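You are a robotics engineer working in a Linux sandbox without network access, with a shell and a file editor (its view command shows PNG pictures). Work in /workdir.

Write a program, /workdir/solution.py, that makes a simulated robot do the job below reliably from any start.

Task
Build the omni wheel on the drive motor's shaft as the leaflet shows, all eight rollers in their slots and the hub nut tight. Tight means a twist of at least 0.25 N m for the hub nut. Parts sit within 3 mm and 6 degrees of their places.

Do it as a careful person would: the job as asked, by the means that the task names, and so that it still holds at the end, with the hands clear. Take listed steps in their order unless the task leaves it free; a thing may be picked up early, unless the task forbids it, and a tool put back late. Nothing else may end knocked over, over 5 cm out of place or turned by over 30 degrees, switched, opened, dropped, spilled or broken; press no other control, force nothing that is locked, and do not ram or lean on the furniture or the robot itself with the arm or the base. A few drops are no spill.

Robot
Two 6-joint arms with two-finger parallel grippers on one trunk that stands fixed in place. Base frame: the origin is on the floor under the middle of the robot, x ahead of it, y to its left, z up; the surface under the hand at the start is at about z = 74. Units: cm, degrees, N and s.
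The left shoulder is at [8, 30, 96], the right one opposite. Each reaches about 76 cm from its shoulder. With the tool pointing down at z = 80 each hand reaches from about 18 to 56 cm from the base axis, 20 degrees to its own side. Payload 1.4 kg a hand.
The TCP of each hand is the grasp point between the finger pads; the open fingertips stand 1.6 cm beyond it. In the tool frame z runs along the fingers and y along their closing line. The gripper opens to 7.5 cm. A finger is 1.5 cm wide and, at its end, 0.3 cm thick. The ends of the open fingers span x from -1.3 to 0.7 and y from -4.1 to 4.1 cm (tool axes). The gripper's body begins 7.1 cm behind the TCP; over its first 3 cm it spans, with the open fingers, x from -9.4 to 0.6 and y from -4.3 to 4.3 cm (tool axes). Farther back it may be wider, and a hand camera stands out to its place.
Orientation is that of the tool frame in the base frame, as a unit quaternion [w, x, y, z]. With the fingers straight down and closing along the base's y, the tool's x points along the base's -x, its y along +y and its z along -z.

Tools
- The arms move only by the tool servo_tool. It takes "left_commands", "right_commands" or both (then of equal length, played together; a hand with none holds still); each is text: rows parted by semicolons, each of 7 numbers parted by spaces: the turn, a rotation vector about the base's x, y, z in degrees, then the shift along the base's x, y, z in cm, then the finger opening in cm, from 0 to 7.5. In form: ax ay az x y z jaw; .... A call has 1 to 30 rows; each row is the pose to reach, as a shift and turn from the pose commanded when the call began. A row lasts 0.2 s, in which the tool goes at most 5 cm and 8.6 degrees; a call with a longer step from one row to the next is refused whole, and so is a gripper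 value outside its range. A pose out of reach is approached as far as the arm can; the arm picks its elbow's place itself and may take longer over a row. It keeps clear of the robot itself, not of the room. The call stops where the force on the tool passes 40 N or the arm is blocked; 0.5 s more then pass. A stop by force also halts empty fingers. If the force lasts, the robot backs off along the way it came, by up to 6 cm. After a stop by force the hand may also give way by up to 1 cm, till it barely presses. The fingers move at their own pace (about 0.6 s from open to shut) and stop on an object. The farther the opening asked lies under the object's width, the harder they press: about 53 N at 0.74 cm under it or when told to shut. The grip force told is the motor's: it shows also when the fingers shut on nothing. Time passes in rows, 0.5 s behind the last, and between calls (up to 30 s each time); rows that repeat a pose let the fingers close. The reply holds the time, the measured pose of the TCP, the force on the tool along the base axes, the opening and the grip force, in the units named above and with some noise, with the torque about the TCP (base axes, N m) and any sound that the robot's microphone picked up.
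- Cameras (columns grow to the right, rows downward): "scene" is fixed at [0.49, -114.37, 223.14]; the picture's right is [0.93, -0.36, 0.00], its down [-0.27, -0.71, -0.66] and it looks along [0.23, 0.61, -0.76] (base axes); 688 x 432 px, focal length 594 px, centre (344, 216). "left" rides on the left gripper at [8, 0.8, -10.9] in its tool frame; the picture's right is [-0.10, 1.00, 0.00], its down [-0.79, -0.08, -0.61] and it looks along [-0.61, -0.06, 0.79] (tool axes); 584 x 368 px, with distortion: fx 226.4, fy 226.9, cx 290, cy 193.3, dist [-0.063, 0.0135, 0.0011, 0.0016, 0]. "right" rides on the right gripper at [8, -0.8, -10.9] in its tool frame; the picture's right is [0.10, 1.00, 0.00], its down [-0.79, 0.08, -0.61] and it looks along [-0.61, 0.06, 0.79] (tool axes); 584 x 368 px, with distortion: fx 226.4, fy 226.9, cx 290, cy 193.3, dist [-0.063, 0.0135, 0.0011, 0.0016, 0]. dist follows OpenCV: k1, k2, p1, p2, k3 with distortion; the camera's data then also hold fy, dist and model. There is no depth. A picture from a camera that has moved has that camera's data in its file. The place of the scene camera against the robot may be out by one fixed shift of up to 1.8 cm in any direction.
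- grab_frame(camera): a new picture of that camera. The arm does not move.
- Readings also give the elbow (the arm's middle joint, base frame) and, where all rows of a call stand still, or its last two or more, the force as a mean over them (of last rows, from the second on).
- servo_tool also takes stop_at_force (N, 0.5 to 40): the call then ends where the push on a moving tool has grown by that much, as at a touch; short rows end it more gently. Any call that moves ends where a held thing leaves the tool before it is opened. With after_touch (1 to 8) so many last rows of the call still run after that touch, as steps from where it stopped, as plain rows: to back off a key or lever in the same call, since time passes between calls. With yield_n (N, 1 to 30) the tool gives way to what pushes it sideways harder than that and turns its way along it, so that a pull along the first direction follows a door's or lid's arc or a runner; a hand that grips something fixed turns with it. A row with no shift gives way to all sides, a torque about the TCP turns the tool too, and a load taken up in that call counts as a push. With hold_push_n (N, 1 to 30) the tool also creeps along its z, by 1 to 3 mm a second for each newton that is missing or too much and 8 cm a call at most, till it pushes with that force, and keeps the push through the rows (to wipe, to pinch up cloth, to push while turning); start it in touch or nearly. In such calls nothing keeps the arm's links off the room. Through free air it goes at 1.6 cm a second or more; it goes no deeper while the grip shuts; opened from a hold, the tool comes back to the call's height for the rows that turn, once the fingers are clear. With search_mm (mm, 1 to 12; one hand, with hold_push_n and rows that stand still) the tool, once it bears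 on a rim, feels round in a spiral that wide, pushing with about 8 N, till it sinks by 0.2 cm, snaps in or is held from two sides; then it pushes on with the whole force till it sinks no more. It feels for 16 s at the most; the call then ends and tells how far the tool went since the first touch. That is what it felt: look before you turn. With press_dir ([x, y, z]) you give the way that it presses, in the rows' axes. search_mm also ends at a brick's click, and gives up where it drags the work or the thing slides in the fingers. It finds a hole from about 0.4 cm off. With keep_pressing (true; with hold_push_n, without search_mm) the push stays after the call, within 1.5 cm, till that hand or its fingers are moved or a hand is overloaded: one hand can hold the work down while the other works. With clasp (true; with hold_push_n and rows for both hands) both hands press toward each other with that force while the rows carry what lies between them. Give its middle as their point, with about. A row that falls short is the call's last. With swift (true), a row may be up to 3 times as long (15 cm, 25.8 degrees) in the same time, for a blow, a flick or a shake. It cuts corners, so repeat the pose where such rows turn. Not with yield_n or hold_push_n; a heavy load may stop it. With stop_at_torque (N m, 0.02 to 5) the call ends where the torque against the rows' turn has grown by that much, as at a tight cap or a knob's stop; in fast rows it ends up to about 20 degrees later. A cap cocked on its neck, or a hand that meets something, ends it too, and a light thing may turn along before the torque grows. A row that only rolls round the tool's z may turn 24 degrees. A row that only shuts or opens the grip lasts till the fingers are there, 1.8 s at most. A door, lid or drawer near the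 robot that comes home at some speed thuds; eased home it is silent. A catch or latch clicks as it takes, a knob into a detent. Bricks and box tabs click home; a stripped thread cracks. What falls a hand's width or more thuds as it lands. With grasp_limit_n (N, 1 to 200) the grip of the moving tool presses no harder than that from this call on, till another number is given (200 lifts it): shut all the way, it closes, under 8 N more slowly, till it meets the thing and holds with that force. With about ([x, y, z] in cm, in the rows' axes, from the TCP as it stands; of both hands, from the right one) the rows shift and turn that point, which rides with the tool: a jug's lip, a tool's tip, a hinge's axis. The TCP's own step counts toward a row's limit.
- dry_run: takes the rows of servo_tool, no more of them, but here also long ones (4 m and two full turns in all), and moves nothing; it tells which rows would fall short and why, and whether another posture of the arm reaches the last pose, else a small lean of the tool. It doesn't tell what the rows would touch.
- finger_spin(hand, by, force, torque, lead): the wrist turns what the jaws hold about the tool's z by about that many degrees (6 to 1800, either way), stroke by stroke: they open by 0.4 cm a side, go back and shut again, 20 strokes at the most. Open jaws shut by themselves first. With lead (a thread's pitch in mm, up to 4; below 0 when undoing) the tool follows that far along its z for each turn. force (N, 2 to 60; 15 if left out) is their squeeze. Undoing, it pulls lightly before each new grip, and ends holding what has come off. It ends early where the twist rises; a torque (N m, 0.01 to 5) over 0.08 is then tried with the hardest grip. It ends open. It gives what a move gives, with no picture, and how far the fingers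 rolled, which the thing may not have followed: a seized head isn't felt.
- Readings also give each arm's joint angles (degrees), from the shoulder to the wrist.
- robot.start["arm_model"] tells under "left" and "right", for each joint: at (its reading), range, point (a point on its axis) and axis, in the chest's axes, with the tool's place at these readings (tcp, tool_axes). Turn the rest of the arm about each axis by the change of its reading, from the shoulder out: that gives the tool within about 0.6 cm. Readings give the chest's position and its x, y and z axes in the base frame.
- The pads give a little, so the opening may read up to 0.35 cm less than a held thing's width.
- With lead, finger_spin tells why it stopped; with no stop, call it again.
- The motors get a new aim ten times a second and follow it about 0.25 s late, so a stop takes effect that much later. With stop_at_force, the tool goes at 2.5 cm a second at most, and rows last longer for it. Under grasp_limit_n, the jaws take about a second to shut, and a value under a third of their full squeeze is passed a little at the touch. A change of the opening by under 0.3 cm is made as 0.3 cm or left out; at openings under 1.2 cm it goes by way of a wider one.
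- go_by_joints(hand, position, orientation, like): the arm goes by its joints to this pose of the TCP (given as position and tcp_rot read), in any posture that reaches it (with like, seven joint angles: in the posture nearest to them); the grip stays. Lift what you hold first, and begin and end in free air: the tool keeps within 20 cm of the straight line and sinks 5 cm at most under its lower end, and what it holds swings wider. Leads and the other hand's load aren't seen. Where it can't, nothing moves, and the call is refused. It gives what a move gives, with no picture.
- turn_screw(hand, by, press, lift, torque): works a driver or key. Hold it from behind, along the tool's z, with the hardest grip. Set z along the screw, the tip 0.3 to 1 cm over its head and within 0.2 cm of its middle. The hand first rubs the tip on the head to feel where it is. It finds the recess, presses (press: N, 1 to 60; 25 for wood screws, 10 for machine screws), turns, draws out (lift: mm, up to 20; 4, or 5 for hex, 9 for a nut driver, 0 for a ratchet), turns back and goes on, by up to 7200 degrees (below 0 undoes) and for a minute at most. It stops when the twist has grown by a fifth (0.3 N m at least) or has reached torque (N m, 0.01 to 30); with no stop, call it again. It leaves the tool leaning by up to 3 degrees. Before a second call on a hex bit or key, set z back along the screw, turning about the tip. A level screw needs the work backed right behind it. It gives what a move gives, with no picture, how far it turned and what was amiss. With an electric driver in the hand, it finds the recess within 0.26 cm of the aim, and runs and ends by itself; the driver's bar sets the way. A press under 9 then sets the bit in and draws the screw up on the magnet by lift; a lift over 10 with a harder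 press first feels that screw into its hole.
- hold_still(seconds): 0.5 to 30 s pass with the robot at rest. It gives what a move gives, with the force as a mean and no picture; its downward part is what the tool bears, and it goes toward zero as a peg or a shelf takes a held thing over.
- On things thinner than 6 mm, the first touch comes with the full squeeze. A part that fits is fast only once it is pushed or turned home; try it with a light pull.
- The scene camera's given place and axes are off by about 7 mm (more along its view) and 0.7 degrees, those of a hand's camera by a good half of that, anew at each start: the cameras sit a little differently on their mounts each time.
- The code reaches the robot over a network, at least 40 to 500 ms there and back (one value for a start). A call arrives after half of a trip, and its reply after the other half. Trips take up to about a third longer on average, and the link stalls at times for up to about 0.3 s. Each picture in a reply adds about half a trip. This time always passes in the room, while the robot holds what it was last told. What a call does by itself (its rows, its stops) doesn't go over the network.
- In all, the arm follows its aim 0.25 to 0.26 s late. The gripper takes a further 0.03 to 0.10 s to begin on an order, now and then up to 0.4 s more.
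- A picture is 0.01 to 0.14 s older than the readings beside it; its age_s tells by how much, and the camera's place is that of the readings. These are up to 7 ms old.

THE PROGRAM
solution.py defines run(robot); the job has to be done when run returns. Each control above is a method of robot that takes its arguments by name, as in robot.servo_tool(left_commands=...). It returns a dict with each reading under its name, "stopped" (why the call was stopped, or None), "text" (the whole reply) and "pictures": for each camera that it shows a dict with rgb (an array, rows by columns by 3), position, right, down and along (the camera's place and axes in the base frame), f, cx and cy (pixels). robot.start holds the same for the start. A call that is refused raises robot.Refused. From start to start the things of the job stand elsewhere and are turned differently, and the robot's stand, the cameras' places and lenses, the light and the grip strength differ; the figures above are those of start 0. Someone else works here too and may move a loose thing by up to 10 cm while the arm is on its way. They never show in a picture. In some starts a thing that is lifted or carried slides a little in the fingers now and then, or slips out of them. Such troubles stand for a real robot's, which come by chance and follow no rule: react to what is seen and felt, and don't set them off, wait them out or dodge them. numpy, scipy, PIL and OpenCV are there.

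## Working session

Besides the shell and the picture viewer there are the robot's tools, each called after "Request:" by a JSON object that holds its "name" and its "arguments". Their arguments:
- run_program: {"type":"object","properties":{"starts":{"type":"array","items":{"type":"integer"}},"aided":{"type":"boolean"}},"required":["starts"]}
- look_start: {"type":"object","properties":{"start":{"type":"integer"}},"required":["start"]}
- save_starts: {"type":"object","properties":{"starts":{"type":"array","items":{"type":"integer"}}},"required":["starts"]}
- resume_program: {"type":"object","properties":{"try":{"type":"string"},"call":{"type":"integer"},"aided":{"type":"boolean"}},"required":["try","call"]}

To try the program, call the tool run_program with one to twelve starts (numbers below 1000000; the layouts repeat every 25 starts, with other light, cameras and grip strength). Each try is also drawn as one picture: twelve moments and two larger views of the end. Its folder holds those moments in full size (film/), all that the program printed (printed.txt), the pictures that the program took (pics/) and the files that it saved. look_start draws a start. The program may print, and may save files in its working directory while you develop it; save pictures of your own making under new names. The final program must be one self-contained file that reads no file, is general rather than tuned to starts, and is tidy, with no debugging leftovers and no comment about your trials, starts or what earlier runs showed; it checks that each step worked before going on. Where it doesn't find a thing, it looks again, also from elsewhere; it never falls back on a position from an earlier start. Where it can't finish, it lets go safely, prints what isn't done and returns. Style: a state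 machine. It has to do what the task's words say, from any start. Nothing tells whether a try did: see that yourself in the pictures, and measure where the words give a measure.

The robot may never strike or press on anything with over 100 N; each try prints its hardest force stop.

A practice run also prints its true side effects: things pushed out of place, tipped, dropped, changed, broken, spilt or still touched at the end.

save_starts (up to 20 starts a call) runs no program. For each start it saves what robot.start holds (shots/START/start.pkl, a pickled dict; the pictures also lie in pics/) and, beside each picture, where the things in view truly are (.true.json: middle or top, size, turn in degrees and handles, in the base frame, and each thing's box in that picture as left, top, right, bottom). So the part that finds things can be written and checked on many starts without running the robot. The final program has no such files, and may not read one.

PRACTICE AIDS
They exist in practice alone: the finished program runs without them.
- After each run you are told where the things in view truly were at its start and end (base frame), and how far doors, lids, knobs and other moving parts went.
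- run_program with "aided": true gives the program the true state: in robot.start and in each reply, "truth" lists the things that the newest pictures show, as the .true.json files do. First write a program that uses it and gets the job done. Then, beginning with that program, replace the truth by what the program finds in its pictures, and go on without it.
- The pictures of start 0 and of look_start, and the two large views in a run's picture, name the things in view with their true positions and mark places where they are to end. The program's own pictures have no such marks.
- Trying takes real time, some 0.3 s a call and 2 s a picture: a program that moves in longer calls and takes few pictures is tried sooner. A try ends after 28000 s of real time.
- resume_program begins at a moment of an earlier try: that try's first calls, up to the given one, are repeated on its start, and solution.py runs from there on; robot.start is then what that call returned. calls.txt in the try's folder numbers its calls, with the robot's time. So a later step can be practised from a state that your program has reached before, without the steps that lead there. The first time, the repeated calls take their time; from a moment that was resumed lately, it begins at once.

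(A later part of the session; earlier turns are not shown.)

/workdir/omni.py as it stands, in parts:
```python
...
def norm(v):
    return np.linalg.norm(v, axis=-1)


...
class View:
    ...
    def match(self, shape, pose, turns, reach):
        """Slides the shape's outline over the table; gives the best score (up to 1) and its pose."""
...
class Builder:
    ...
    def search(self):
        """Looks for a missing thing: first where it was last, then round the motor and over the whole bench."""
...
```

```bash
cd /workdir && awk '/job .* slotted half/{p=1} /job .* roller/{exit} p' runs/062_start161/dev.txt | grep -v "trim\|relax" | cut -c1-118 | head -64
```

```text
 job left slotted half [34.87 18.62 74.00] -> half cost 0.0 lean 15 roll 0
FETCH @40 t=85
   sweep 41 f[0.4, 0.3, 1.3] w4.20 tw0.04
   fit 42 slotted half q0.91 n297 e230 b0.05 [-0.41 0.80 -0.21 -0.46 0.14 0.36] 
   glide 43 f[-0.5, -1.0, 0.5] w4.20 tw0.03
   fit 44 slotted half q0.92 n298 e235 b0.02 [0.07 0.05 0.03 -0.00 0.04 0.01] 
   glide 45 f[-0.7, -0.4, 3.6] w4.20 tw-0.03
   shut 48 f[0.5, 0.5, 5.1] w2.52 tw0.00
   glide 49 f[-0.4, 1.2, -1.6] w2.52 tw-0.03
   fit 50 slotted half q0.97 n297 e240 b-0.04 [-0.17 0.56 -0.03 0.09 0.07 -0.01] 
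CARRY @50 t=111
   sweep 51 off[-0.53 0.04 6.37] rot[0.41 0.50 -0.06] f[-2.1, 0.7, -1.9] w2.52 tw0.02
   fit 52 slotted half q0.98 n289 e213 b-0.15 [0.01 0.10 -0.01 -0.01 -0.01 0.00] 
   fit 52 motor q0.83 n100 e50 b-0.19 [-0.37 0.92 -0.04 -0.02 -0.00 0.23] 
   => seen off[-0.74 -0.05 6.14] rot[0.78 -0.32 -0.03] f[-2.1, 0.7, -1.9] w2.52 tw0.02
SEAT @52 t=116
   glide 53 off[-0.37 0.03 5.32] rot[0.22 0.36 -0.07] f[-2.9, 1.0, -2.2] w2.52 tw0.01
   fit 54 slotted half q0.98 n290 e223 b-0.15 [-0.00 0.01 0.00 -0.00 0.00 0.00] 
   fit 54 motor q0.87 n104 e65 b-0.34 [0.10 0.25 0.07 -0.13 0.10 0.01] 
   => seen off[-0.31 -0.04 5.31] rot[0.11 0.12 -0.14] f[-2.9, 1.0, -2.2] w2.52 tw0.01
   fit 55 slotted half q0.97 n290 e222 b-0.15 [-0.02 0.02 -0.02 0.00 -0.00 -0.00] 
   fit 55 motor q0.87 n104 e63 b-0.31 [0.00 -0.05 -0.02 0.00 0.00 -0.02] 
   => seen off[-0.30 -0.04 5.33] rot[0.09 0.20 -0.15] f[-2.9, 1.0, -2.2] w2.52 tw0.01
   fit 56 slotted half q0.99 n291 e229 b-0.13 [-0.01 -0.04 0.01 0.00 0.00 -0.00] 
   fit 56 motor q0.86 n105 e64 b-0.35 [0.01 0.04 0.01 -0.02 0.00 0.01] 
   => seen off[-0.28 -0.04 5.31] rot[0.08 0.12 -0.16] f[-2.9, 1.0, -2.2] w2.52 tw0.01
   glide 57 off[-0.22 0.24 2.83] rot[-3.65 -4.02 0.14] f[1.8, -2.3, -1.1] w2.52 tw0.03
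   fit 58 slotted half q0.97 n293 e214 b-0.11 [0.04 -0.06 0.04 0.00 -0.00 0.00] 
   fit 58 motor q0.93 n126 e74 b-0.65 [-0.09 -0.12 -0.11 -0.09 0.05 0.25] 
   => seen off[-0.10 0.17 2.58] rot[-3.52 -3.98 0.28] f[1.8, -2.3, -1.1] w2.52 tw0.03
   glide 59 off[-0.17 0.13 2.89] rot[-3.84 -4.20 0.12] f[1.5, -1.6, -1.1] w2.52 tw0.02
   fit 62 slotted half q0.97 n290 e217 b-0.12 [-0.02 0.03 -0.04 -0.00 -0.00 0.00] 
   fit 62 motor q0.95 n121 e77 b-0.58 [-0.04 -0.04 0.01 0.07 -0.10 0.01] 
   => seen off[-0.15 0.21 3.04] rot[-3.86 -4.20 0.08] f[0.3, 1.4, -2.1] w2.52 tw0.00
   dip 63 off[-0.27 0.27 2.58] rot[-3.70 -3.65 -0.01] f[-1.6, 1.4, -0.3] w2.52 tw-0.01
   bear 64 off[0.40 -0.35 2.19] rot[-2.65 -2.70 0.08] f[-2.0, 2.0, 2.5] w2.52 tw-0.03
   ENTER True
   bear 65 off[0.40 -0.39 1.88] rot[-1.29 -1.51 -0.01] f[-2.3, 1.5, 12.1] w2.52 tw-0.01
   fit 66 slotted half q0.97 n295 e224 b-0.10 [-0.02 -0.09 -0.01 0.01 0.00 -0.00] 
   fit 66 motor q0.94 n126 e79 b-0.79 [-0.19 0.33 -0.12 -0.15 -0.05 -0.50] 
   => seen off[0.49 -0.38 2.38] rot[-1.12 -1.93 0.09] f[-2.3, 1.5, 12.1] w2.52 tw-0.01
   bear 67 off[0.49 -0.33 2.33] rot[-1.06 -1.95 1.46] f[0.7, -0.8, 16.3] w2.52 tw-0.05
   fit 68 slotted half q0.97 n293 e225 b-0.07 [0.05 -0.00 0.04 0.01 0.00 -0.01] 
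   fit 68 motor q0.95 n126 e82 b-0.78 [0.03 0.04 -0.12 -0.02 0.01 -0.06] 
   => seen off[0.51 -0.33 2.39] rot[-1.05 -1.99 1.61] f[0.7, -0.8, 16.3] w2.52 tw-0.05
   bear 69 off[0.23 -0.29 2.30] rot[-0.82 -1.37 -2.10] f[0.4, -0.5, 16.2] w2.52 tw0.06
   fit 70 slotted half q0.97 n294 e225 b-0.08 [-0.05 0.04 -0.04 -0.01 -0.00 0.01] 
   fit 70 motor q0.95 n127 e82 b-0.80 [0.06 0.26 0.22 -0.26 0.10 -0.01] 
   => seen off[0.44 -0.39 2.32] rot[-0.93 -1.58 -2.36] f[0.4, -0.5, 16.2] w2.52 tw0.06
   bear 71 off[0.45 -0.30 2.34] rot[-0.88 -1.71 -0.17] f[-0.2, -1.7, 17.2] w2.52 tw-0.05
   fit 72 slotted half q0.98 n294 e224 b-0.07 [0.02 0.01 0.00 -0.00 0.00 -0.00] 
   fit 72 motor q0.96 n125 e78 b-0.87 [0.13 0.05 -0.20 0.00 0.02 0.00] 
   => seen off[0.43 -0.30 2.34] rot[-0.99 -1.75 0.03] f[-0.2, -1.7, 17.2] w2.52 tw-0.05
   PRESS False
   glide 74 off[0.54 -0.33 2.87] rot[-1.23 -2.34 0.21] f[-1.7, 0.7, -0.6] w2.52 tw-0.02
   glide 75 off[0.21 -0.28 3.00] rot[3.03 -4.55 0.43] f[3.6, -2.6, -0.5] w2.52 tw-0.05
   fit 76 slotted half q0.97 n291 e223 b-0.09 [0.03 0.03 -0.02 -0.01 -0.00 0.00] 
   fit 76 motor q0.92 n124 e73 b-0.67 [-0.13 -0.72 0.17 0.45 -0.18 0.56] 
   => seen off[-0.10 -0.12 2.44] rot[3.19 -3.80 0.23] f[3.6, -2.6, -0.5] w2.52 tw-0.05
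   glide 77 off[-0.10 -0.12 2.61] rot[3.18 -3.80 0.34] f[1.0, -0.9, -2.0] w2.52 tw-0.03
   fit 79 slotted half q0.98 n285 e216 b-0.09 [-0.00 0.01 -0.00 0.00 -0.00 -0.00] 
   fit 79 motor q0.91 n119 e68 b-0.68 [-0.06 0.07 0.08 -0.03 -0.01 0.06] 
   => seen off[-0.14 -0.23 2.96] rot[3.16 -3.98 0.14] f[0.4, -0.1, -2.6] w2.52 tw-0.02
   dip 80 off[-0.16 -0.29 2.85] rot[3.38 -3.97 0.03] f[-2.3, 1.9, -0.1] w2.52 tw-0.01
```

```bash
cd /workdir && awk '/job .* slotted half/{p=1} /job .* roller/{exit} p' runs/062_start158/dev.txt | grep -E "job|dip|bear|ENTER|PRESS|SEAT|=> seen" | awk '/dip/{p=1} /job/{print} p{print} /PRESS|ENTER False/{p=0}' | cut -c1-100 | head -64
```

```text
 job left slotted half [35.50 14.60 74.00] -> half cost 0.0 lean 15 roll 0
   dip 67 off[-0.14 0.23 2.57] rot[-3.31 -3.81 -0.23] f[-1.1, 0.3, 0.2] w2.51 tw-0.01
   bear 68 off[0.44 -0.38 2.37] rot[-2.89 -3.10 0.05] f[-1.7, 0.8, 3.0] w2.54 tw-0.05
   ENTER False
   dip 73 off[-0.15 -0.15 2.50] rot[3.87 -3.83 0.44] f[-1.2, 0.1, -1.1] w2.54 tw-0.04
   bear 74 off[0.39 0.37 2.27] rot[2.20 -2.55 0.38] f[-1.7, 1.5, 2.8] w2.51 tw0.00
   ENTER True
   bear 75 off[0.25 0.27 2.00] rot[0.15 -1.30 -0.25] f[-1.2, 1.7, 15.6] w2.54 tw0.01
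   => seen off[0.48 0.28 2.37] rot[-0.06 -1.71 -0.27] f[-1.2, 1.7, 15.6] w2.54 tw0.01
   bear 77 off[0.43 0.18 2.34] rot[-0.46 -1.67 1.11] f[-0.2, 3.2, 18.8] w2.54 tw-0.04
   => seen off[0.47 0.27 2.36] rot[-0.25 -1.75 1.32] f[-0.2, 3.2, 18.8] w2.54 tw-0.04
   bear 79 off[0.47 0.23 2.35] rot[0.21 -1.78 -1.79] f[0.5, 1.6, 18.5] w2.54 tw0.05
   => seen off[0.47 0.17 2.34] rot[-0.03 -1.79 -2.09] f[0.5, 1.6, 18.5] w2.54 tw0.05
   bear 81 off[0.37 0.10 2.33] rot[-0.33 -1.66 -0.90] f[3.1, 3.1, 17.4] w2.54 tw-0.08
   => seen off[0.42 0.18 2.36] rot[-0.40 -1.76 -0.51] f[3.1, 3.1, 17.4] w2.54 tw-0.08
   PRESS False
   dip 91 off[-0.29 0.19 2.42] rot[-3.60 -3.75 0.39] f[-0.9, 0.2, 0.4] w2.51 tw0.03
   bear 92 off[0.42 -0.39 2.27] rot[-2.43 -2.81 0.03] f[-2.0, 1.2, 2.9] w2.51 tw0.00
   ENTER True
   bear 93 off[0.40 -0.35 2.05] rot[-0.59 -1.93 -0.29] f[-2.3, 0.9, 12.6] w2.51 tw0.00
   => seen off[0.47 -0.42 2.39] rot[-0.38 -2.02 -0.54] f[-2.3, 0.9, 12.6] w2.51 tw0.00
   bear 95 off[0.36 -0.27 2.29] rot[-0.32 -1.93 1.31] f[-1.5, -0.2, 19.1] w2.54 tw-0.05
   => seen off[0.52 -0.39 2.36] rot[-0.36 -2.07 1.76] f[-1.5, -0.2, 19.1] w2.54 tw-0.05
   bear 97 off[0.43 -0.41 2.34] rot[-0.69 -1.79 -2.17] f[0.3, -1.0, 18.3] w2.54 tw0.06
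   => seen off[0.42 -0.43 2.36] rot[-0.99 -1.87 -2.66] f[0.3, -1.0, 18.3] w2.54 tw0.06
   bear 99 off[0.34 -0.29 2.34] rot[-0.89 -1.65 -0.49] f[1.8, -2.3, 18.6] w2.51 tw-0.01
   => seen off[0.44 -0.35 2.34] rot[-0.83 -1.82 -0.16] f[1.8, -2.3, 18.6] w2.51 tw-0.01
   PRESS False
   dip 110 off[-0.21 -0.16 2.56] rot[3.83 -3.40 0.31] f[-0.3, 0.4, 0.5] w2.51 tw-0.01
   bear 111 off[0.25 0.39 2.22] rot[2.05 -2.09 0.30] f[-3.1, 1.5, 3.8] w2.54 tw0.00
   ENTER True
   bear 112 off[0.09 0.26 1.98] rot[0.09 -0.98 -0.09] f[-1.5, 1.8, 14.9] w2.54 tw0.01
   => seen off[0.35 0.27 2.36] rot[0.01 -1.26 0.01] f[-1.5, 1.8, 14.9] w2.54 tw0.01
   bear 114 off[0.29 0.18 2.33] rot[-0.41 -1.32 1.31] f[-1.2, 2.4, 18.8] w2.54 tw-0.04
   => seen off[0.37 0.28 2.35] rot[-0.30 -1.41 1.54] f[-1.2, 2.4, 18.8] w2.54 tw-0.04
   bear 116 off[0.39 0.29 2.35] rot[-0.14 -1.70 -1.66] f[-0.1, 2.9, 17.2] w2.54 tw0.04
   => seen off[0.35 0.17 2.35] rot[-0.17 -1.81 -2.08] f[-0.1, 2.9, 17.2] w2.54 tw0.04
   bear 118 off[0.22 0.08 2.31] rot[-0.51 -1.65 -0.75] f[1.3, 4.0, 16.4] w2.54 tw-0.03
   => seen off[0.26 0.08 2.30] rot[-0.35 -1.49 -0.11] f[1.3, 4.0, 16.4] w2.54 tw-0.03
   PRESS False
   dip 129 off[-0.15 -0.11 2.64] rot[-4.36 -4.25 0.13] f[-0.8, 1.2, -0.8] w2.51 tw-0.02
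   bear 130 off[0.43 -0.33 2.40] rot[-2.39 -2.97 0.25] f[-2.1, 1.4, 4.4] w2.51 tw-0.03
   ENTER False
   dip 138 off[0.06 -0.18 2.44] rot[3.82 -3.75 0.28] f[-1.7, 0.6, 0.8] w2.51 tw-0.01
   bear 139 off[0.43 0.31 2.34] rot[1.81 -2.47 0.25] f[-3.2, 1.8, 3.1] w2.54 tw0.04
   ENTER False
 job left slotted half [32.47 -0.29 74.28] -> half cost 2.4 lean 10 roll 0
   dip 183 off[-0.23 0.23 2.77] rot[-3.63 -3.42 0.40] f[-0.4, 0.2, -0.5] w2.51 tw-0.03
   bear 184 off[0.34 -0.34 2.30] rot[-2.47 -2.58 0.06] f[-3.0, 1.9, 3.4] w2.51 tw-0.02
   ENTER True
   bear 185 off[0.32 -0.32 2.06] rot[-0.98 -1.60 -0.14] f[-2.3, 2.1, 11.4] w2.51 tw0.03
   => seen off[0.44 -0.30 2.62] rot[-1.28 -1.19 -0.08] f[-2.3, 2.1, 11.4] w2.51 tw0.03
   PRESS False
   dip 194 off[-0.20 -0.26 2.90] rot[3.51 -4.16 0.09] f[-0.6, 2.1, 0.0] w2.51 tw-0.03
   bear 195 off[0.40 0.38 2.31] rot[2.09 -2.55 0.34] f[-0.3, 0.7, 2.7] w2.51 tw0.05
   ENTER True
   bear 196 off[0.20 0.27 2.05] rot[-0.12 -1.21 0.04] f[-1.7, 2.3, 14.9] w2.51 tw0.02
   => seen off[0.54 0.31 2.57] rot[-0.19 -0.43 0.15] f[-1.7, 2.3, 14.9] w2.51 tw0.02
   PRESS False
   dip 208 off[-0.14 0.18 2.79] rot[-4.40 -3.95 -0.14] f[-0.5, 0.2, -0.5] w2.51 tw0.02
   bear 209 off[0.08 -0.04 1.08] rot[-1.62 -1.64 -0.07] f[-2.4, 1.6, -1.1] w2.51 tw0.00
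   ENTER True
   bear 210 off[0.04 -0.03 -0.30] rot[0.17 -0.10 0.20] f[-2.6, 0.6, 4.9] w2.51 tw-0.06
   => seen off[0.12 -0.04 -0.11] rot[0.26 0.53 0.43] f[-2.6, 0.6, 4.9] w2.51 tw-0.06
```

```bash
cd /workdir && cat > tmp/dips.py <<'EOF'
import glob,re,sys,numpy as np
np.set_printoptions(precision=2,suppress=True,linewidth=200)
name=sys.argv[1]; R=[]
for d in sorted(sum((glob.glob('/workdir/runs/%s_*'%a) for a in sys.argv[2:]),[])):
    txt=open(d+'/dev.txt').read()
    for blk in txt.split('\nCHOOSE @')[1:]:
        m=re.search(r' job (\w+) ([a-z ]+) \[',blk)
        if not m or m[2]!=name: continue
        for k,a in enumerate(blk.split('   dip ')[1:]):
            t=re.match(r'\d+ off\[([^\]]*)\] rot\[([^\]]*)\] f\[([^\]]*)\].*\n.*bear \d+ off\[([^\]]*)\] rot\[([^\]]*)\] f\[([^\]]*)\]',a)
            if not t: continue
            o,r,f,o2,r2,f2=(np.array(t[j].replace(',',' ').split(),float) for j in range(1,7))
            s=np.cross(r,[0,0,1]); s/=np.linalg.norm(s); c=np.cross([0,0,1],s)
            R.append(('PRESS True' in a,o@s,abs(o@c),o[2],f[2],o2@s,o2[2],f2[2],k,int(d[-3:])))
R=np.array(R,float); print('ok along across z fz | along z fz | attempt start'); print(len(R),R[:,0].mean())
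if len(R)<100: print(R[R[:,0]==0])
for j,n in ((1,'along'),(2,'across'),(3,'z'),(4,'fz')):
    X=R[np.argsort(R[:,j])]
    print(n,[('%.2f'%x[:,j].mean(),'%.2f'%x[:,0].mean()) for x in np.array_split(X,5)])
EOF
python tmp/dips.py "slotted half" 043 045 048 055 062; python tmp/dips.py roller 043 045 048 055 062
```

```text
ok along across z fz | along z fz | attempt start
133 0.45112781954887216
along [('-1.62', '0.00'), ('-0.51', '0.15'), ('0.21', '0.70'), ('0.29', '0.77'), ('0.37', '0.65')]
across [('0.01', '0.63'), ('0.05', '0.63'), ('0.10', '0.63'), ('0.26', '0.35'), ('1.48', '0.00')]
z [('2.30', '0.96'), ('2.44', '0.78'), ('2.59', '0.44'), ('3.82', '0.04'), ('5.03', '0.00')]
fz [('-0.43', '0.37'), ('0.79', '0.78'), ('2.76', '0.89'), ('9.67', '0.19'), ('18.50', '0.00')]
ok along across z fz | along z fz | attempt start
527 0.8975332068311196
along [('-0.43', '0.81'), ('-0.32', '0.88'), ('-0.26', '0.90'), ('-0.19', '0.95'), ('-0.07', '0.95')]
across [('0.01', '0.91'), ('0.04', '0.96'), ('0.07', '0.88'), ('0.12', '0.92'), ('0.29', '0.82')]
z [('0.95', '0.94'), ('1.09', '0.94'), ('1.16', '0.96'), ('1.24', '0.92'), ('1.43', '0.71')]
fz [('-0.38', '0.88'), ('0.27', '0.91'), ('0.69', '0.87'), ('1.18', '0.96'), ('2.58', '0.88')]
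```

```bash
cd /workdir; ls; wc -l omni.py src/*.py; cat build.sh
```

```text
__pycache__
build.sh
dbg.py
dev.py
dev_solution.py
kin.py
old
omni.py
pics
runs
sheet.py
shots
solution.py
src
start0
tmp
v0000.jpg
vis.py
  1905 omni.py
   109 src/a_head.py
   193 src/b_shapes.py
   249 src/c_view.py
   258 src/d_arm.py
   316 src/e_bench.py
   263 src/f_plan.py
   517 src/g_task.py
  3810 total
#!/bin/sh
cd /workdir && cat src/*.py > omni.py
```

```bash
cd /workdir; cat src/a_head.py src/d_arm.py
```

```text
"""Builds the omni wheel on the motor shaft: slotted half, eight rollers, cover, hub nut.

Everything is found with the hand cameras by fitting the parts' outlines to the pictures.
A survey calibrates both arms; every grasp and insertion is then corrected from a close look.
Units are cm, degrees and newtons; poses are 4x4 matrices, often stacked in arrays.
"""
from collections import Counter
from contextlib import suppress
from dataclasses import dataclass, replace
from functools import cached_property
from itertools import islice, product

import cv2
import numpy as np
from scipy.ndimage import gaussian_filter1d
from scipy.optimize import least_squares, linear_sum_assignment
from scipy.spatial import ConvexHull
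from scipy.spatial.transform import Rotation

TABLE = 74.0
BENCH = np.array([[21.0, -54.0], [73.0, 64.0]])   # the part of the table top that is searched


class Setback(Exception):
    """A step did not work; the state machine looks at things afresh and goes on."""


# ---------------------------------------------------------------- rigid geometry

def rot(axis, degrees):
    """Turn about axis 0, 1 or 2."""
    a = np.radians(degrees)
    T = np.tile(np.eye(4), np.shape(a) + (1, 1))
    i, j = (axis + 1) % 3, (axis + 2) % 3
    T[..., i, i] = T[..., j, j] = np.cos(a)
    T[..., j, i] = np.sin(a)
    T[..., i, j] = -np.sin(a)
    return T


def shift(x, y=0.0, z=0.0):
    v = np.stack(np.broadcast_arrays(x, y, z), -1)
    T = np.tile(np.eye(4), v.shape[:-1] + (1, 1))
    T[..., :3, 3] = v
    return T


def frame(R, p):
    T = shift(*p)
    T[:3, :3] = R
    return T


def inv(T):
    return np.linalg.inv(T)


def carry(T, points):
    """The points (n x 3) of a frame, as seen from outside it."""
    return np.asarray(points, float) @ np.swapaxes(T[..., :3, :3], -1, -2) + (
        T[..., None, :3, 3] if np.ndim(points) > 1 else T[..., :3, 3])


def norm(v):
    return np.linalg.norm(v, axis=-1)


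def unit(v):
    return v / np.maximum(norm(v), 1e-9)[..., None]


def gap(A, B):
    """Turn vector and shift that take pose B to pose A."""
    R = A[..., :3, :3] @ np.swapaxes(B[..., :3, :3], -1, -2)
    turn = Rotation.from_matrix(R.reshape(-1, 3, 3)).as_rotvec(degrees=True)
    return np.concatenate([turn.reshape(R.shape[:-1]), A[..., :3, 3] - B[..., :3, 3]], -1)


def nudge(T, step):
    """The inverse of gap: pose T turned about its own origin and shifted."""
    R = Rotation.from_rotvec(np.array(step[:3], float), degrees=True).as_matrix()
    return frame(R @ T[:3, :3], T[:3, 3] + step[3:6])


def heading(T):
    return np.degrees(np.arctan2(T[..., 1, 0], T[..., 0, 0]))


def tilt(T):
    return np.degrees(np.arccos(np.clip(T[..., 2, 2], -1, 1)))


def level(T, height):
    """Pose T set upright at the given height."""
    return shift(T[0, 3], T[1, 3], height) @ rot(2, heading(T))


def unrolled(T):
    """Pose T turned about its x till its y is level."""
    return T @ rot(0, np.degrees(np.arctan2(-T[2, 1], T[2, 2])))


def wrap(angle, period=360.0):
    return (angle + period / 2) % period - period / 2


UP = np.array([0, 0, 1.0])
DOWN = rot(1, 180.0)      # the tool pointing down
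OVER = rot(0, 180.0)      # a part upside down


# ---------------------------------------------------------------- arms

class Arm:
    """One arm: its kinematics, the error of its readings, and moves that allow for friction."""

    UPPER, FORE, WRIST = 26.4, np.hypot(24.5, 6.0), 7.4
    BEND = np.degrees(np.arctan2(6.0, 24.5))
    WRIST_TO_TCP = shift(4.4, 0, 16.63)
    LOW = np.array([-100.0, -40.0, 27.0, -86.0, -80.0, -115.0])
    HIGH = np.array([100.0, 100.0, 160.0, 86.0, 80.0, 115.0])
    BACKLASH = np.array([0.17, 0, 0, 0.12, 0.12, 0.12])       # how far a link trails its motor
    FRICTION = np.array([0.45, 1.25, 0.52, 0.72, 0.72, 0.72])   # how far a link trails its aim
    STIFFNESS = np.radians([80.0, 80.0, 80.0, 10.0, 10.0, 10.0])   # N m for each degree
    LEVER = np.array([0.9, 0.9, 0.6, 0.4, 0.3, 0.15])         # cm at the tool for each degree

    def __init__(self, robot, name):
        self.robot, self.name = robot, name
        self.side = 1 if name == 'left' else -1
        self.base = np.array([6.0, 30.0 * self.side, 96.0])
        self.error = np.zeros(12)             # offsets of the joints, the base and the tool
        self.sag, self.friction = np.array([0, -0.2, 0, 0, 0, 0]), self.FRICTION
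        self.held, self.held_width = None, 0.0
        self.gain = np.ones(3)
        self.q = self.aim = self.backward(self.read_pose(robot.start))
        self.jaw = 7.5
        self.take_readings(robot.start)
        self.given_mount = inv(self.read_pose(robot.start)) @ View(robot.start['pictures'][name]).pose
        self.mount = self.given_mount

    def forward(self, q):
        a = np.moveaxis(q, -1, 0)
        return (shift(*self.base) @ rot(2, a[0]) @ shift(2.0) @ rot(1, a[1]) @ shift(0, 0, self.UPPER)
                @ rot(1, a[2] - self.BEND) @ shift(0, 0, self.FORE) @ rot(1, a[3] + self.BEND)
                @ shift(0, 0, self.WRIST) @ DOWN @ rot(0, a[4]) @ rot(2, a[5]) @ DOWN @ self.WRIST_TO_TCP)

    def backward(self, T):
        """Joint angles for a pose; a pose out of reach gives an elbow beyond its limit."""
        T = T @ inv(self.WRIST_TO_TCP)
        x, y, z = np.moveaxis(T[..., :3, 3] - self.base, -1, 0)
        azimuth = np.arctan2(y, x)
        M = rot(2, -np.degrees(azimuth)) @ T @ DOWN
        pitch = np.arctan2(M[..., 0, 2], M[..., 2, 2])
        r, z = np.hypot(x, y) - 2 + self.WRIST * np.sin(pitch), z + self.WRIST * np.cos(pitch)
        c = (r * r + z * z - self.UPPER ** 2 - self.FORE ** 2) / (2 * self.UPPER * self.FORE)
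        e = np.arccos(np.clip(c, -1, 1))
        shoulder = np.arctan2(r, z) - np.arctan2(self.FORE * np.sin(e), self.UPPER + self.FORE * np.cos(e))
        elbow = e + np.radians(self.BEND)
        return np.degrees(np.stack([azimuth, shoulder, elbow, np.pi + pitch - shoulder - elbow,
                                    np.arcsin(np.clip(-M[..., 1, 2], -1, 1)),
                                    np.arctan2(M[..., 1, 0], M[..., 1, 1])], -1))

    def true_pose(self, q, error=None):
        e = self.error if error is None else error
        return shift(*e[6:9]) @ self.forward(q + e[:6]) @ shift(*e[9:])

    def joints(self, T):
        """The readings at which the tool truly has pose T."""
        e = self.error
        return self.backward(shift(*-e[6:9]) @ T @ shift(*-e[9:])) - e[:6]

    def room(self, q):
        """Degrees left to the nearest joint limit."""
        return np.minimum(q - self.LOW, self.HIGH - q).min(-1)

    @property
    def pose(self):
        return self.true_pose(self.q)

    def read_pose(self, reply):
        w, x, y, z = reply[self.name + '_tcp_rot']
        return frame(Rotation.from_quat([x, y, z, w]).as_matrix(), reply[self.name + '_position'])

    def take_readings(self, reply):
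        self.motors = self.backward(self.read_pose(reply))
        self.q = np.clip(self.q, self.motors - self.BACKLASH, self.motors + self.BACKLASH)
        self.width, self.twist = reply[self.name + '_width'], reply[self.name + '_torque'][2]
        self.posture = reply[self.name + '_joint angles']
        if self.held:
            self.held.pose = self.pose @ self.held.grip

    @property
    def slipped(self):
        return self.held is not None and self.width < self.held_width - 0.8

    def play(self, aims, rest=0, **options):
        """Sends joint aims as rows, then rests on the last; tells whether they ran without a stop at torque."""
        aims = np.clip(aims, self.LOW - 2, self.HIGH + 2)
        aims = [row for a, b in zip([self.aim, *aims], aims) for row in self.between(a, b, 4.5)] + [aims[-1]] * rest
        for first in range(0, len(aims), 30):
            batch = np.array(aims[first:first + 30])
            rows = gap(self.forward(batch), self.forward(self.aim))
            text = ';'.join(' '.join('%.3f' % v for v in (*row, self.jaw)) for row in rows)
            reply = self.robot.servo_tool(**{self.name + '_commands': text}, **options)
            self.take_readings(reply)
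            fell_short = 'out of reach' in reply['text']
            self.aim = self.motors if reply['stopped'] or fell_short else batch[-1]
            if self.slipped:
                raise Setback('the %s slipped out of the fingers' % self.held.shape.name)
            if fell_short:
                raise Setback('the %s arm fell short of its aim' % self.name)
            if reply['stopped'] and 'stop_at_torque' not in options:
                raise Setback('the %s arm was stopped on its way' % self.name)
            if reply['stopped']:
                return False
        return True

    def settle(self):
        """Aims the arm at where it is, in free air. Rows count from the aim, which a stop of either arm upsets."""
        T = self.forward(self.motors)
        x, y, z, w = Rotation.from_matrix(T[:3, :3]).as_quat().tolist()
        self.aim = self.motors
        with suppress(self.robot.Refused):
            self.take_readings(self.robot.go_by_joints(
                hand=self.name, position=T[:3, 3].tolist(), orientation=[w, x, y, z], like=self.posture))

    def between(self, start, end, stride):
        """Joint aims from start to end, no more than stride cm apart."""
        poses = self.forward(np.linspace(start, end, 9))
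        steps = gap(poses[1:], poses[:-1])
        count = 8 * max(norm(steps[:, 3:]).max() / stride, norm(steps[:, :3]).max() / min(2.5 * stride, 7.5))
        return list(np.linspace(start, end, int(count) + 2)[1:])

    def lead(self, start, end):
        """How far the aims must lead the joints to bring them from start to rest at end."""
        return self.sag + self.friction * np.clip((end - start) * self.LEVER / 0.02, -1, 1)

    def ramp(self, start, end, lead, stride):
        """Aims that first build up the lead, so that all joints set off together, and then take them to the end."""
        return [start + lead] + self.between(start + lead, end + lead, stride)

    def sweep(self, waypoints, rest=3):
        """Runs through the waypoints without feedback."""
        legs = [leg for leg in zip([self.q] + waypoints, waypoints) if np.ptp(leg, axis=0).max() > 0.05]
        aims = [aim for leg in legs for aim in self.ramp(*leg, self.lead(*leg), 3.5)] or [self.aim]
        self.play(aims, rest)
        for start, end in legs:
            self.q = np.where(np.abs(end - start) > 0.8, self.motors - np.sign(end - start) * self.BACKLASH, self.q)

    def glide(self, T):
        """Goes straight to a nearby pose in free air, learning how far the joints stay off their aims."""
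        goal = self.joints(T)
        if self.room(goal) < -1:
            raise Setback('the %s arm cannot reach there' % self.name)
        way = np.sign(goal - self.q) * (np.abs(goal - self.q) > 0.25)
        lead = np.where(way != 0, self.sag + way * self.friction, self.aim - self.q)
        self.play(self.ramp(self.q, np.where(way != 0, goal, self.q), lead, 0.8), 3)
        if np.abs(goal - self.q).max() < 1.3:       # else something was in the way
            short = np.clip(goal - self.q, -0.5, 0.5)
            self.sag = np.clip(self.sag + 0.15 * short * (way != 0), -0.7, 0.7)
            self.friction = np.clip(self.friction + 0.15 * short * way, 0.4 * self.FRICTION, 1.8 * self.FRICTION)

    def jacobian(self, point):
        """Shift of a point of the tool for one degree of each joint."""
        return 100 * (carry(self.true_pose(self.q + 0.01 * np.eye(6)), point) - carry(self.pose, point))

    def give(self, point, force):
        """How far the aims must lead the joints to bear on a point of the tool with a force."""
        return np.degrees(self.jacobian(point)) @ force / 100 / self.STIFFNESS

    def trim(self, point, goal, tolerance, slack):
        """Creeps with the finest joints till a point of the tool is at the goal, its height within slack."""
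        fine = [0, 2, 3]
        for _ in range(6):
            miss = goal - carry(self.pose, point)
            miss[2] -= np.clip(miss[2], -slack, slack)
            if norm(miss) < tolerance:
                return
            J, want = self.jacobian(point)[fine], np.zeros(6)
            want[fine] = np.linalg.solve(J @ J.T + 0.002 * np.eye(3), J @ miss)
            way, size = np.sign(want), np.minimum(np.abs(want), 1.0)
            stuck = self.friction - way * (self.aim - self.q - self.sag)
            if (stuck[fine] < -0.8).any():
                return      # something is in the way
            self.play([self.aim + way * np.minimum(3 * size, 0.8 * np.maximum(stuck, 0) + 0.7 * size)], 2)

    def swung_up(self, T, rise):
        """The pose from which the shoulder alone lowers the tool to pose T."""
        swing = np.degrees(rise / (norm(T[:2, 3] - self.base[:2]) - 2))
        return self.true_pose(self.joints(T) - swing * np.eye(6)[1])

    def dip(self, point, height, force):
        """Lowers a point of the tool with the shoulder alone, so that friction cannot lead it aside."""
        aim = self.aim.copy()
        aim[1] = (self.q + self.sag + self.friction + self.give(point, -force * UP))[1]
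        aim[1] += (height - carry(self.pose, point)[2]) / self.jacobian(point)[1, 2]
        self.play(self.between(self.aim, aim, 0.45), 2)

    def bear(self, point, steps):
        """Goes through steps of a tool pose and a force, with which a point of the tool bears on what it meets."""
        aims, q = [], self.q
        for T, force in steps:
            goal, push = self.joints(T), self.give(point, force)
            lead = self.sag + push + self.friction * np.clip((goal - q) / 0.15 + push / 0.3, -1, 1)
            aims, q = aims + self.ramp(q, goal, lead, 0.3) + [goal + lead] * 2, goal
        self.play(aims)

    def relax(self):
        """Takes all push off whatever the tool touches."""
        self.play(self.between(self.aim, self.q + self.sag, 0.6), 1)

    def shut(self, force=200):
        self.jaw = 0.0
        self.play([self.aim], 2, grasp_limit_n=force)

    def hold(self, part, grip):
        self.held, self.held_width, part.grip, part.cradle = part, self.width, grip, None

    def let_go(self, opening):
        if self.held:
            self.held.grip, self.held = None, None
        self.relax()
        self.jaw = opening
        self.play([self.aim], 2)

    def snap(self):
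        view = View(self.robot.grab_frame(camera=self.name)['pictures'][self.name], self.gain)
        view.arm, view.q, view.width = self, self.q, self.width
        return self.place_view(view)

    def place_view(self, view):
        """Gives a picture the camera's true pose and marks what the hand covers."""
        tool = self.true_pose(view.q)
        view.pose = tool @ self.mount
        view.fingers = [Thing(shape, tool @ shift(0, side * view.width / 2)) for shape, side in zip(FINGERS, (1, -1))]
        view.palm = view.outline([], [carry(tool, PALM)]) > 0
        view.hand = cv2.dilate(view.outline(view.fingers) | view.palm, np.ones((5, 5))) > 0
        view.hidden = cv2.dilate(view.outline([self.held] if self.held else []), np.ones((5, 5))) > 0
        view.hidden |= cv2.dilate(view.hand.astype(np.uint8), np.ones((3, 3))) > 0
        return view

    def calibrate_camera(self, views):
        """Sets the white balance by the table top and the camera's place on the hand by its fingers."""
        pixels = np.mgrid[10:views[0].size[0] - 10:8, 10:views[0].size[1] - 10:8].reshape(2, -1).T
        wood = []
        for view in views:
            spot = view.ground(pixels, TABLE)[:, :2]
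            u, v = pixels[view.open_at(pixels) & ((spot > BENCH[0] + 5) & (spot < BENCH[1] - 5)).all(1)].T
            wood.append(view.rgb[v, u])
        wood = np.vstack(wood)
        light = wood.sum(1, keepdims=True) + 1
        gain = COLOURS[WOOD] / np.median(wood / light, 0) / np.median(light)
        self.gain = self.gain * gain
        for view in views:
            view.rgb *= gain.astype(np.float32)
        for ranges in ((16, 10, 6, 3, 2.1), (4, 3, 2.1, 2.1)):
            shifts, weights = [], []
            for view in views:
                tool = self.true_pose(view.q)
                base = cv2.dilate(view.palm.astype(np.uint8), np.ones((21, 21))) > 0
                fit = Fit(view, view.fingers, [], view.fingers[0].pose, spread(0.1, 0.5), ranges, base)
                shifts.append(carry(inv(tool) @ fit.motion @ tool, [0, 0, 0.5]) - [0, 0, 0.5])
                weights.append(fit.quality)
            good = np.array(weights) >= np.median(weights)
            self.mount = shift(*-np.median(np.array(shifts)[good], 0)) @ self.mount
            for view in views:
                self.place_view(view)
```

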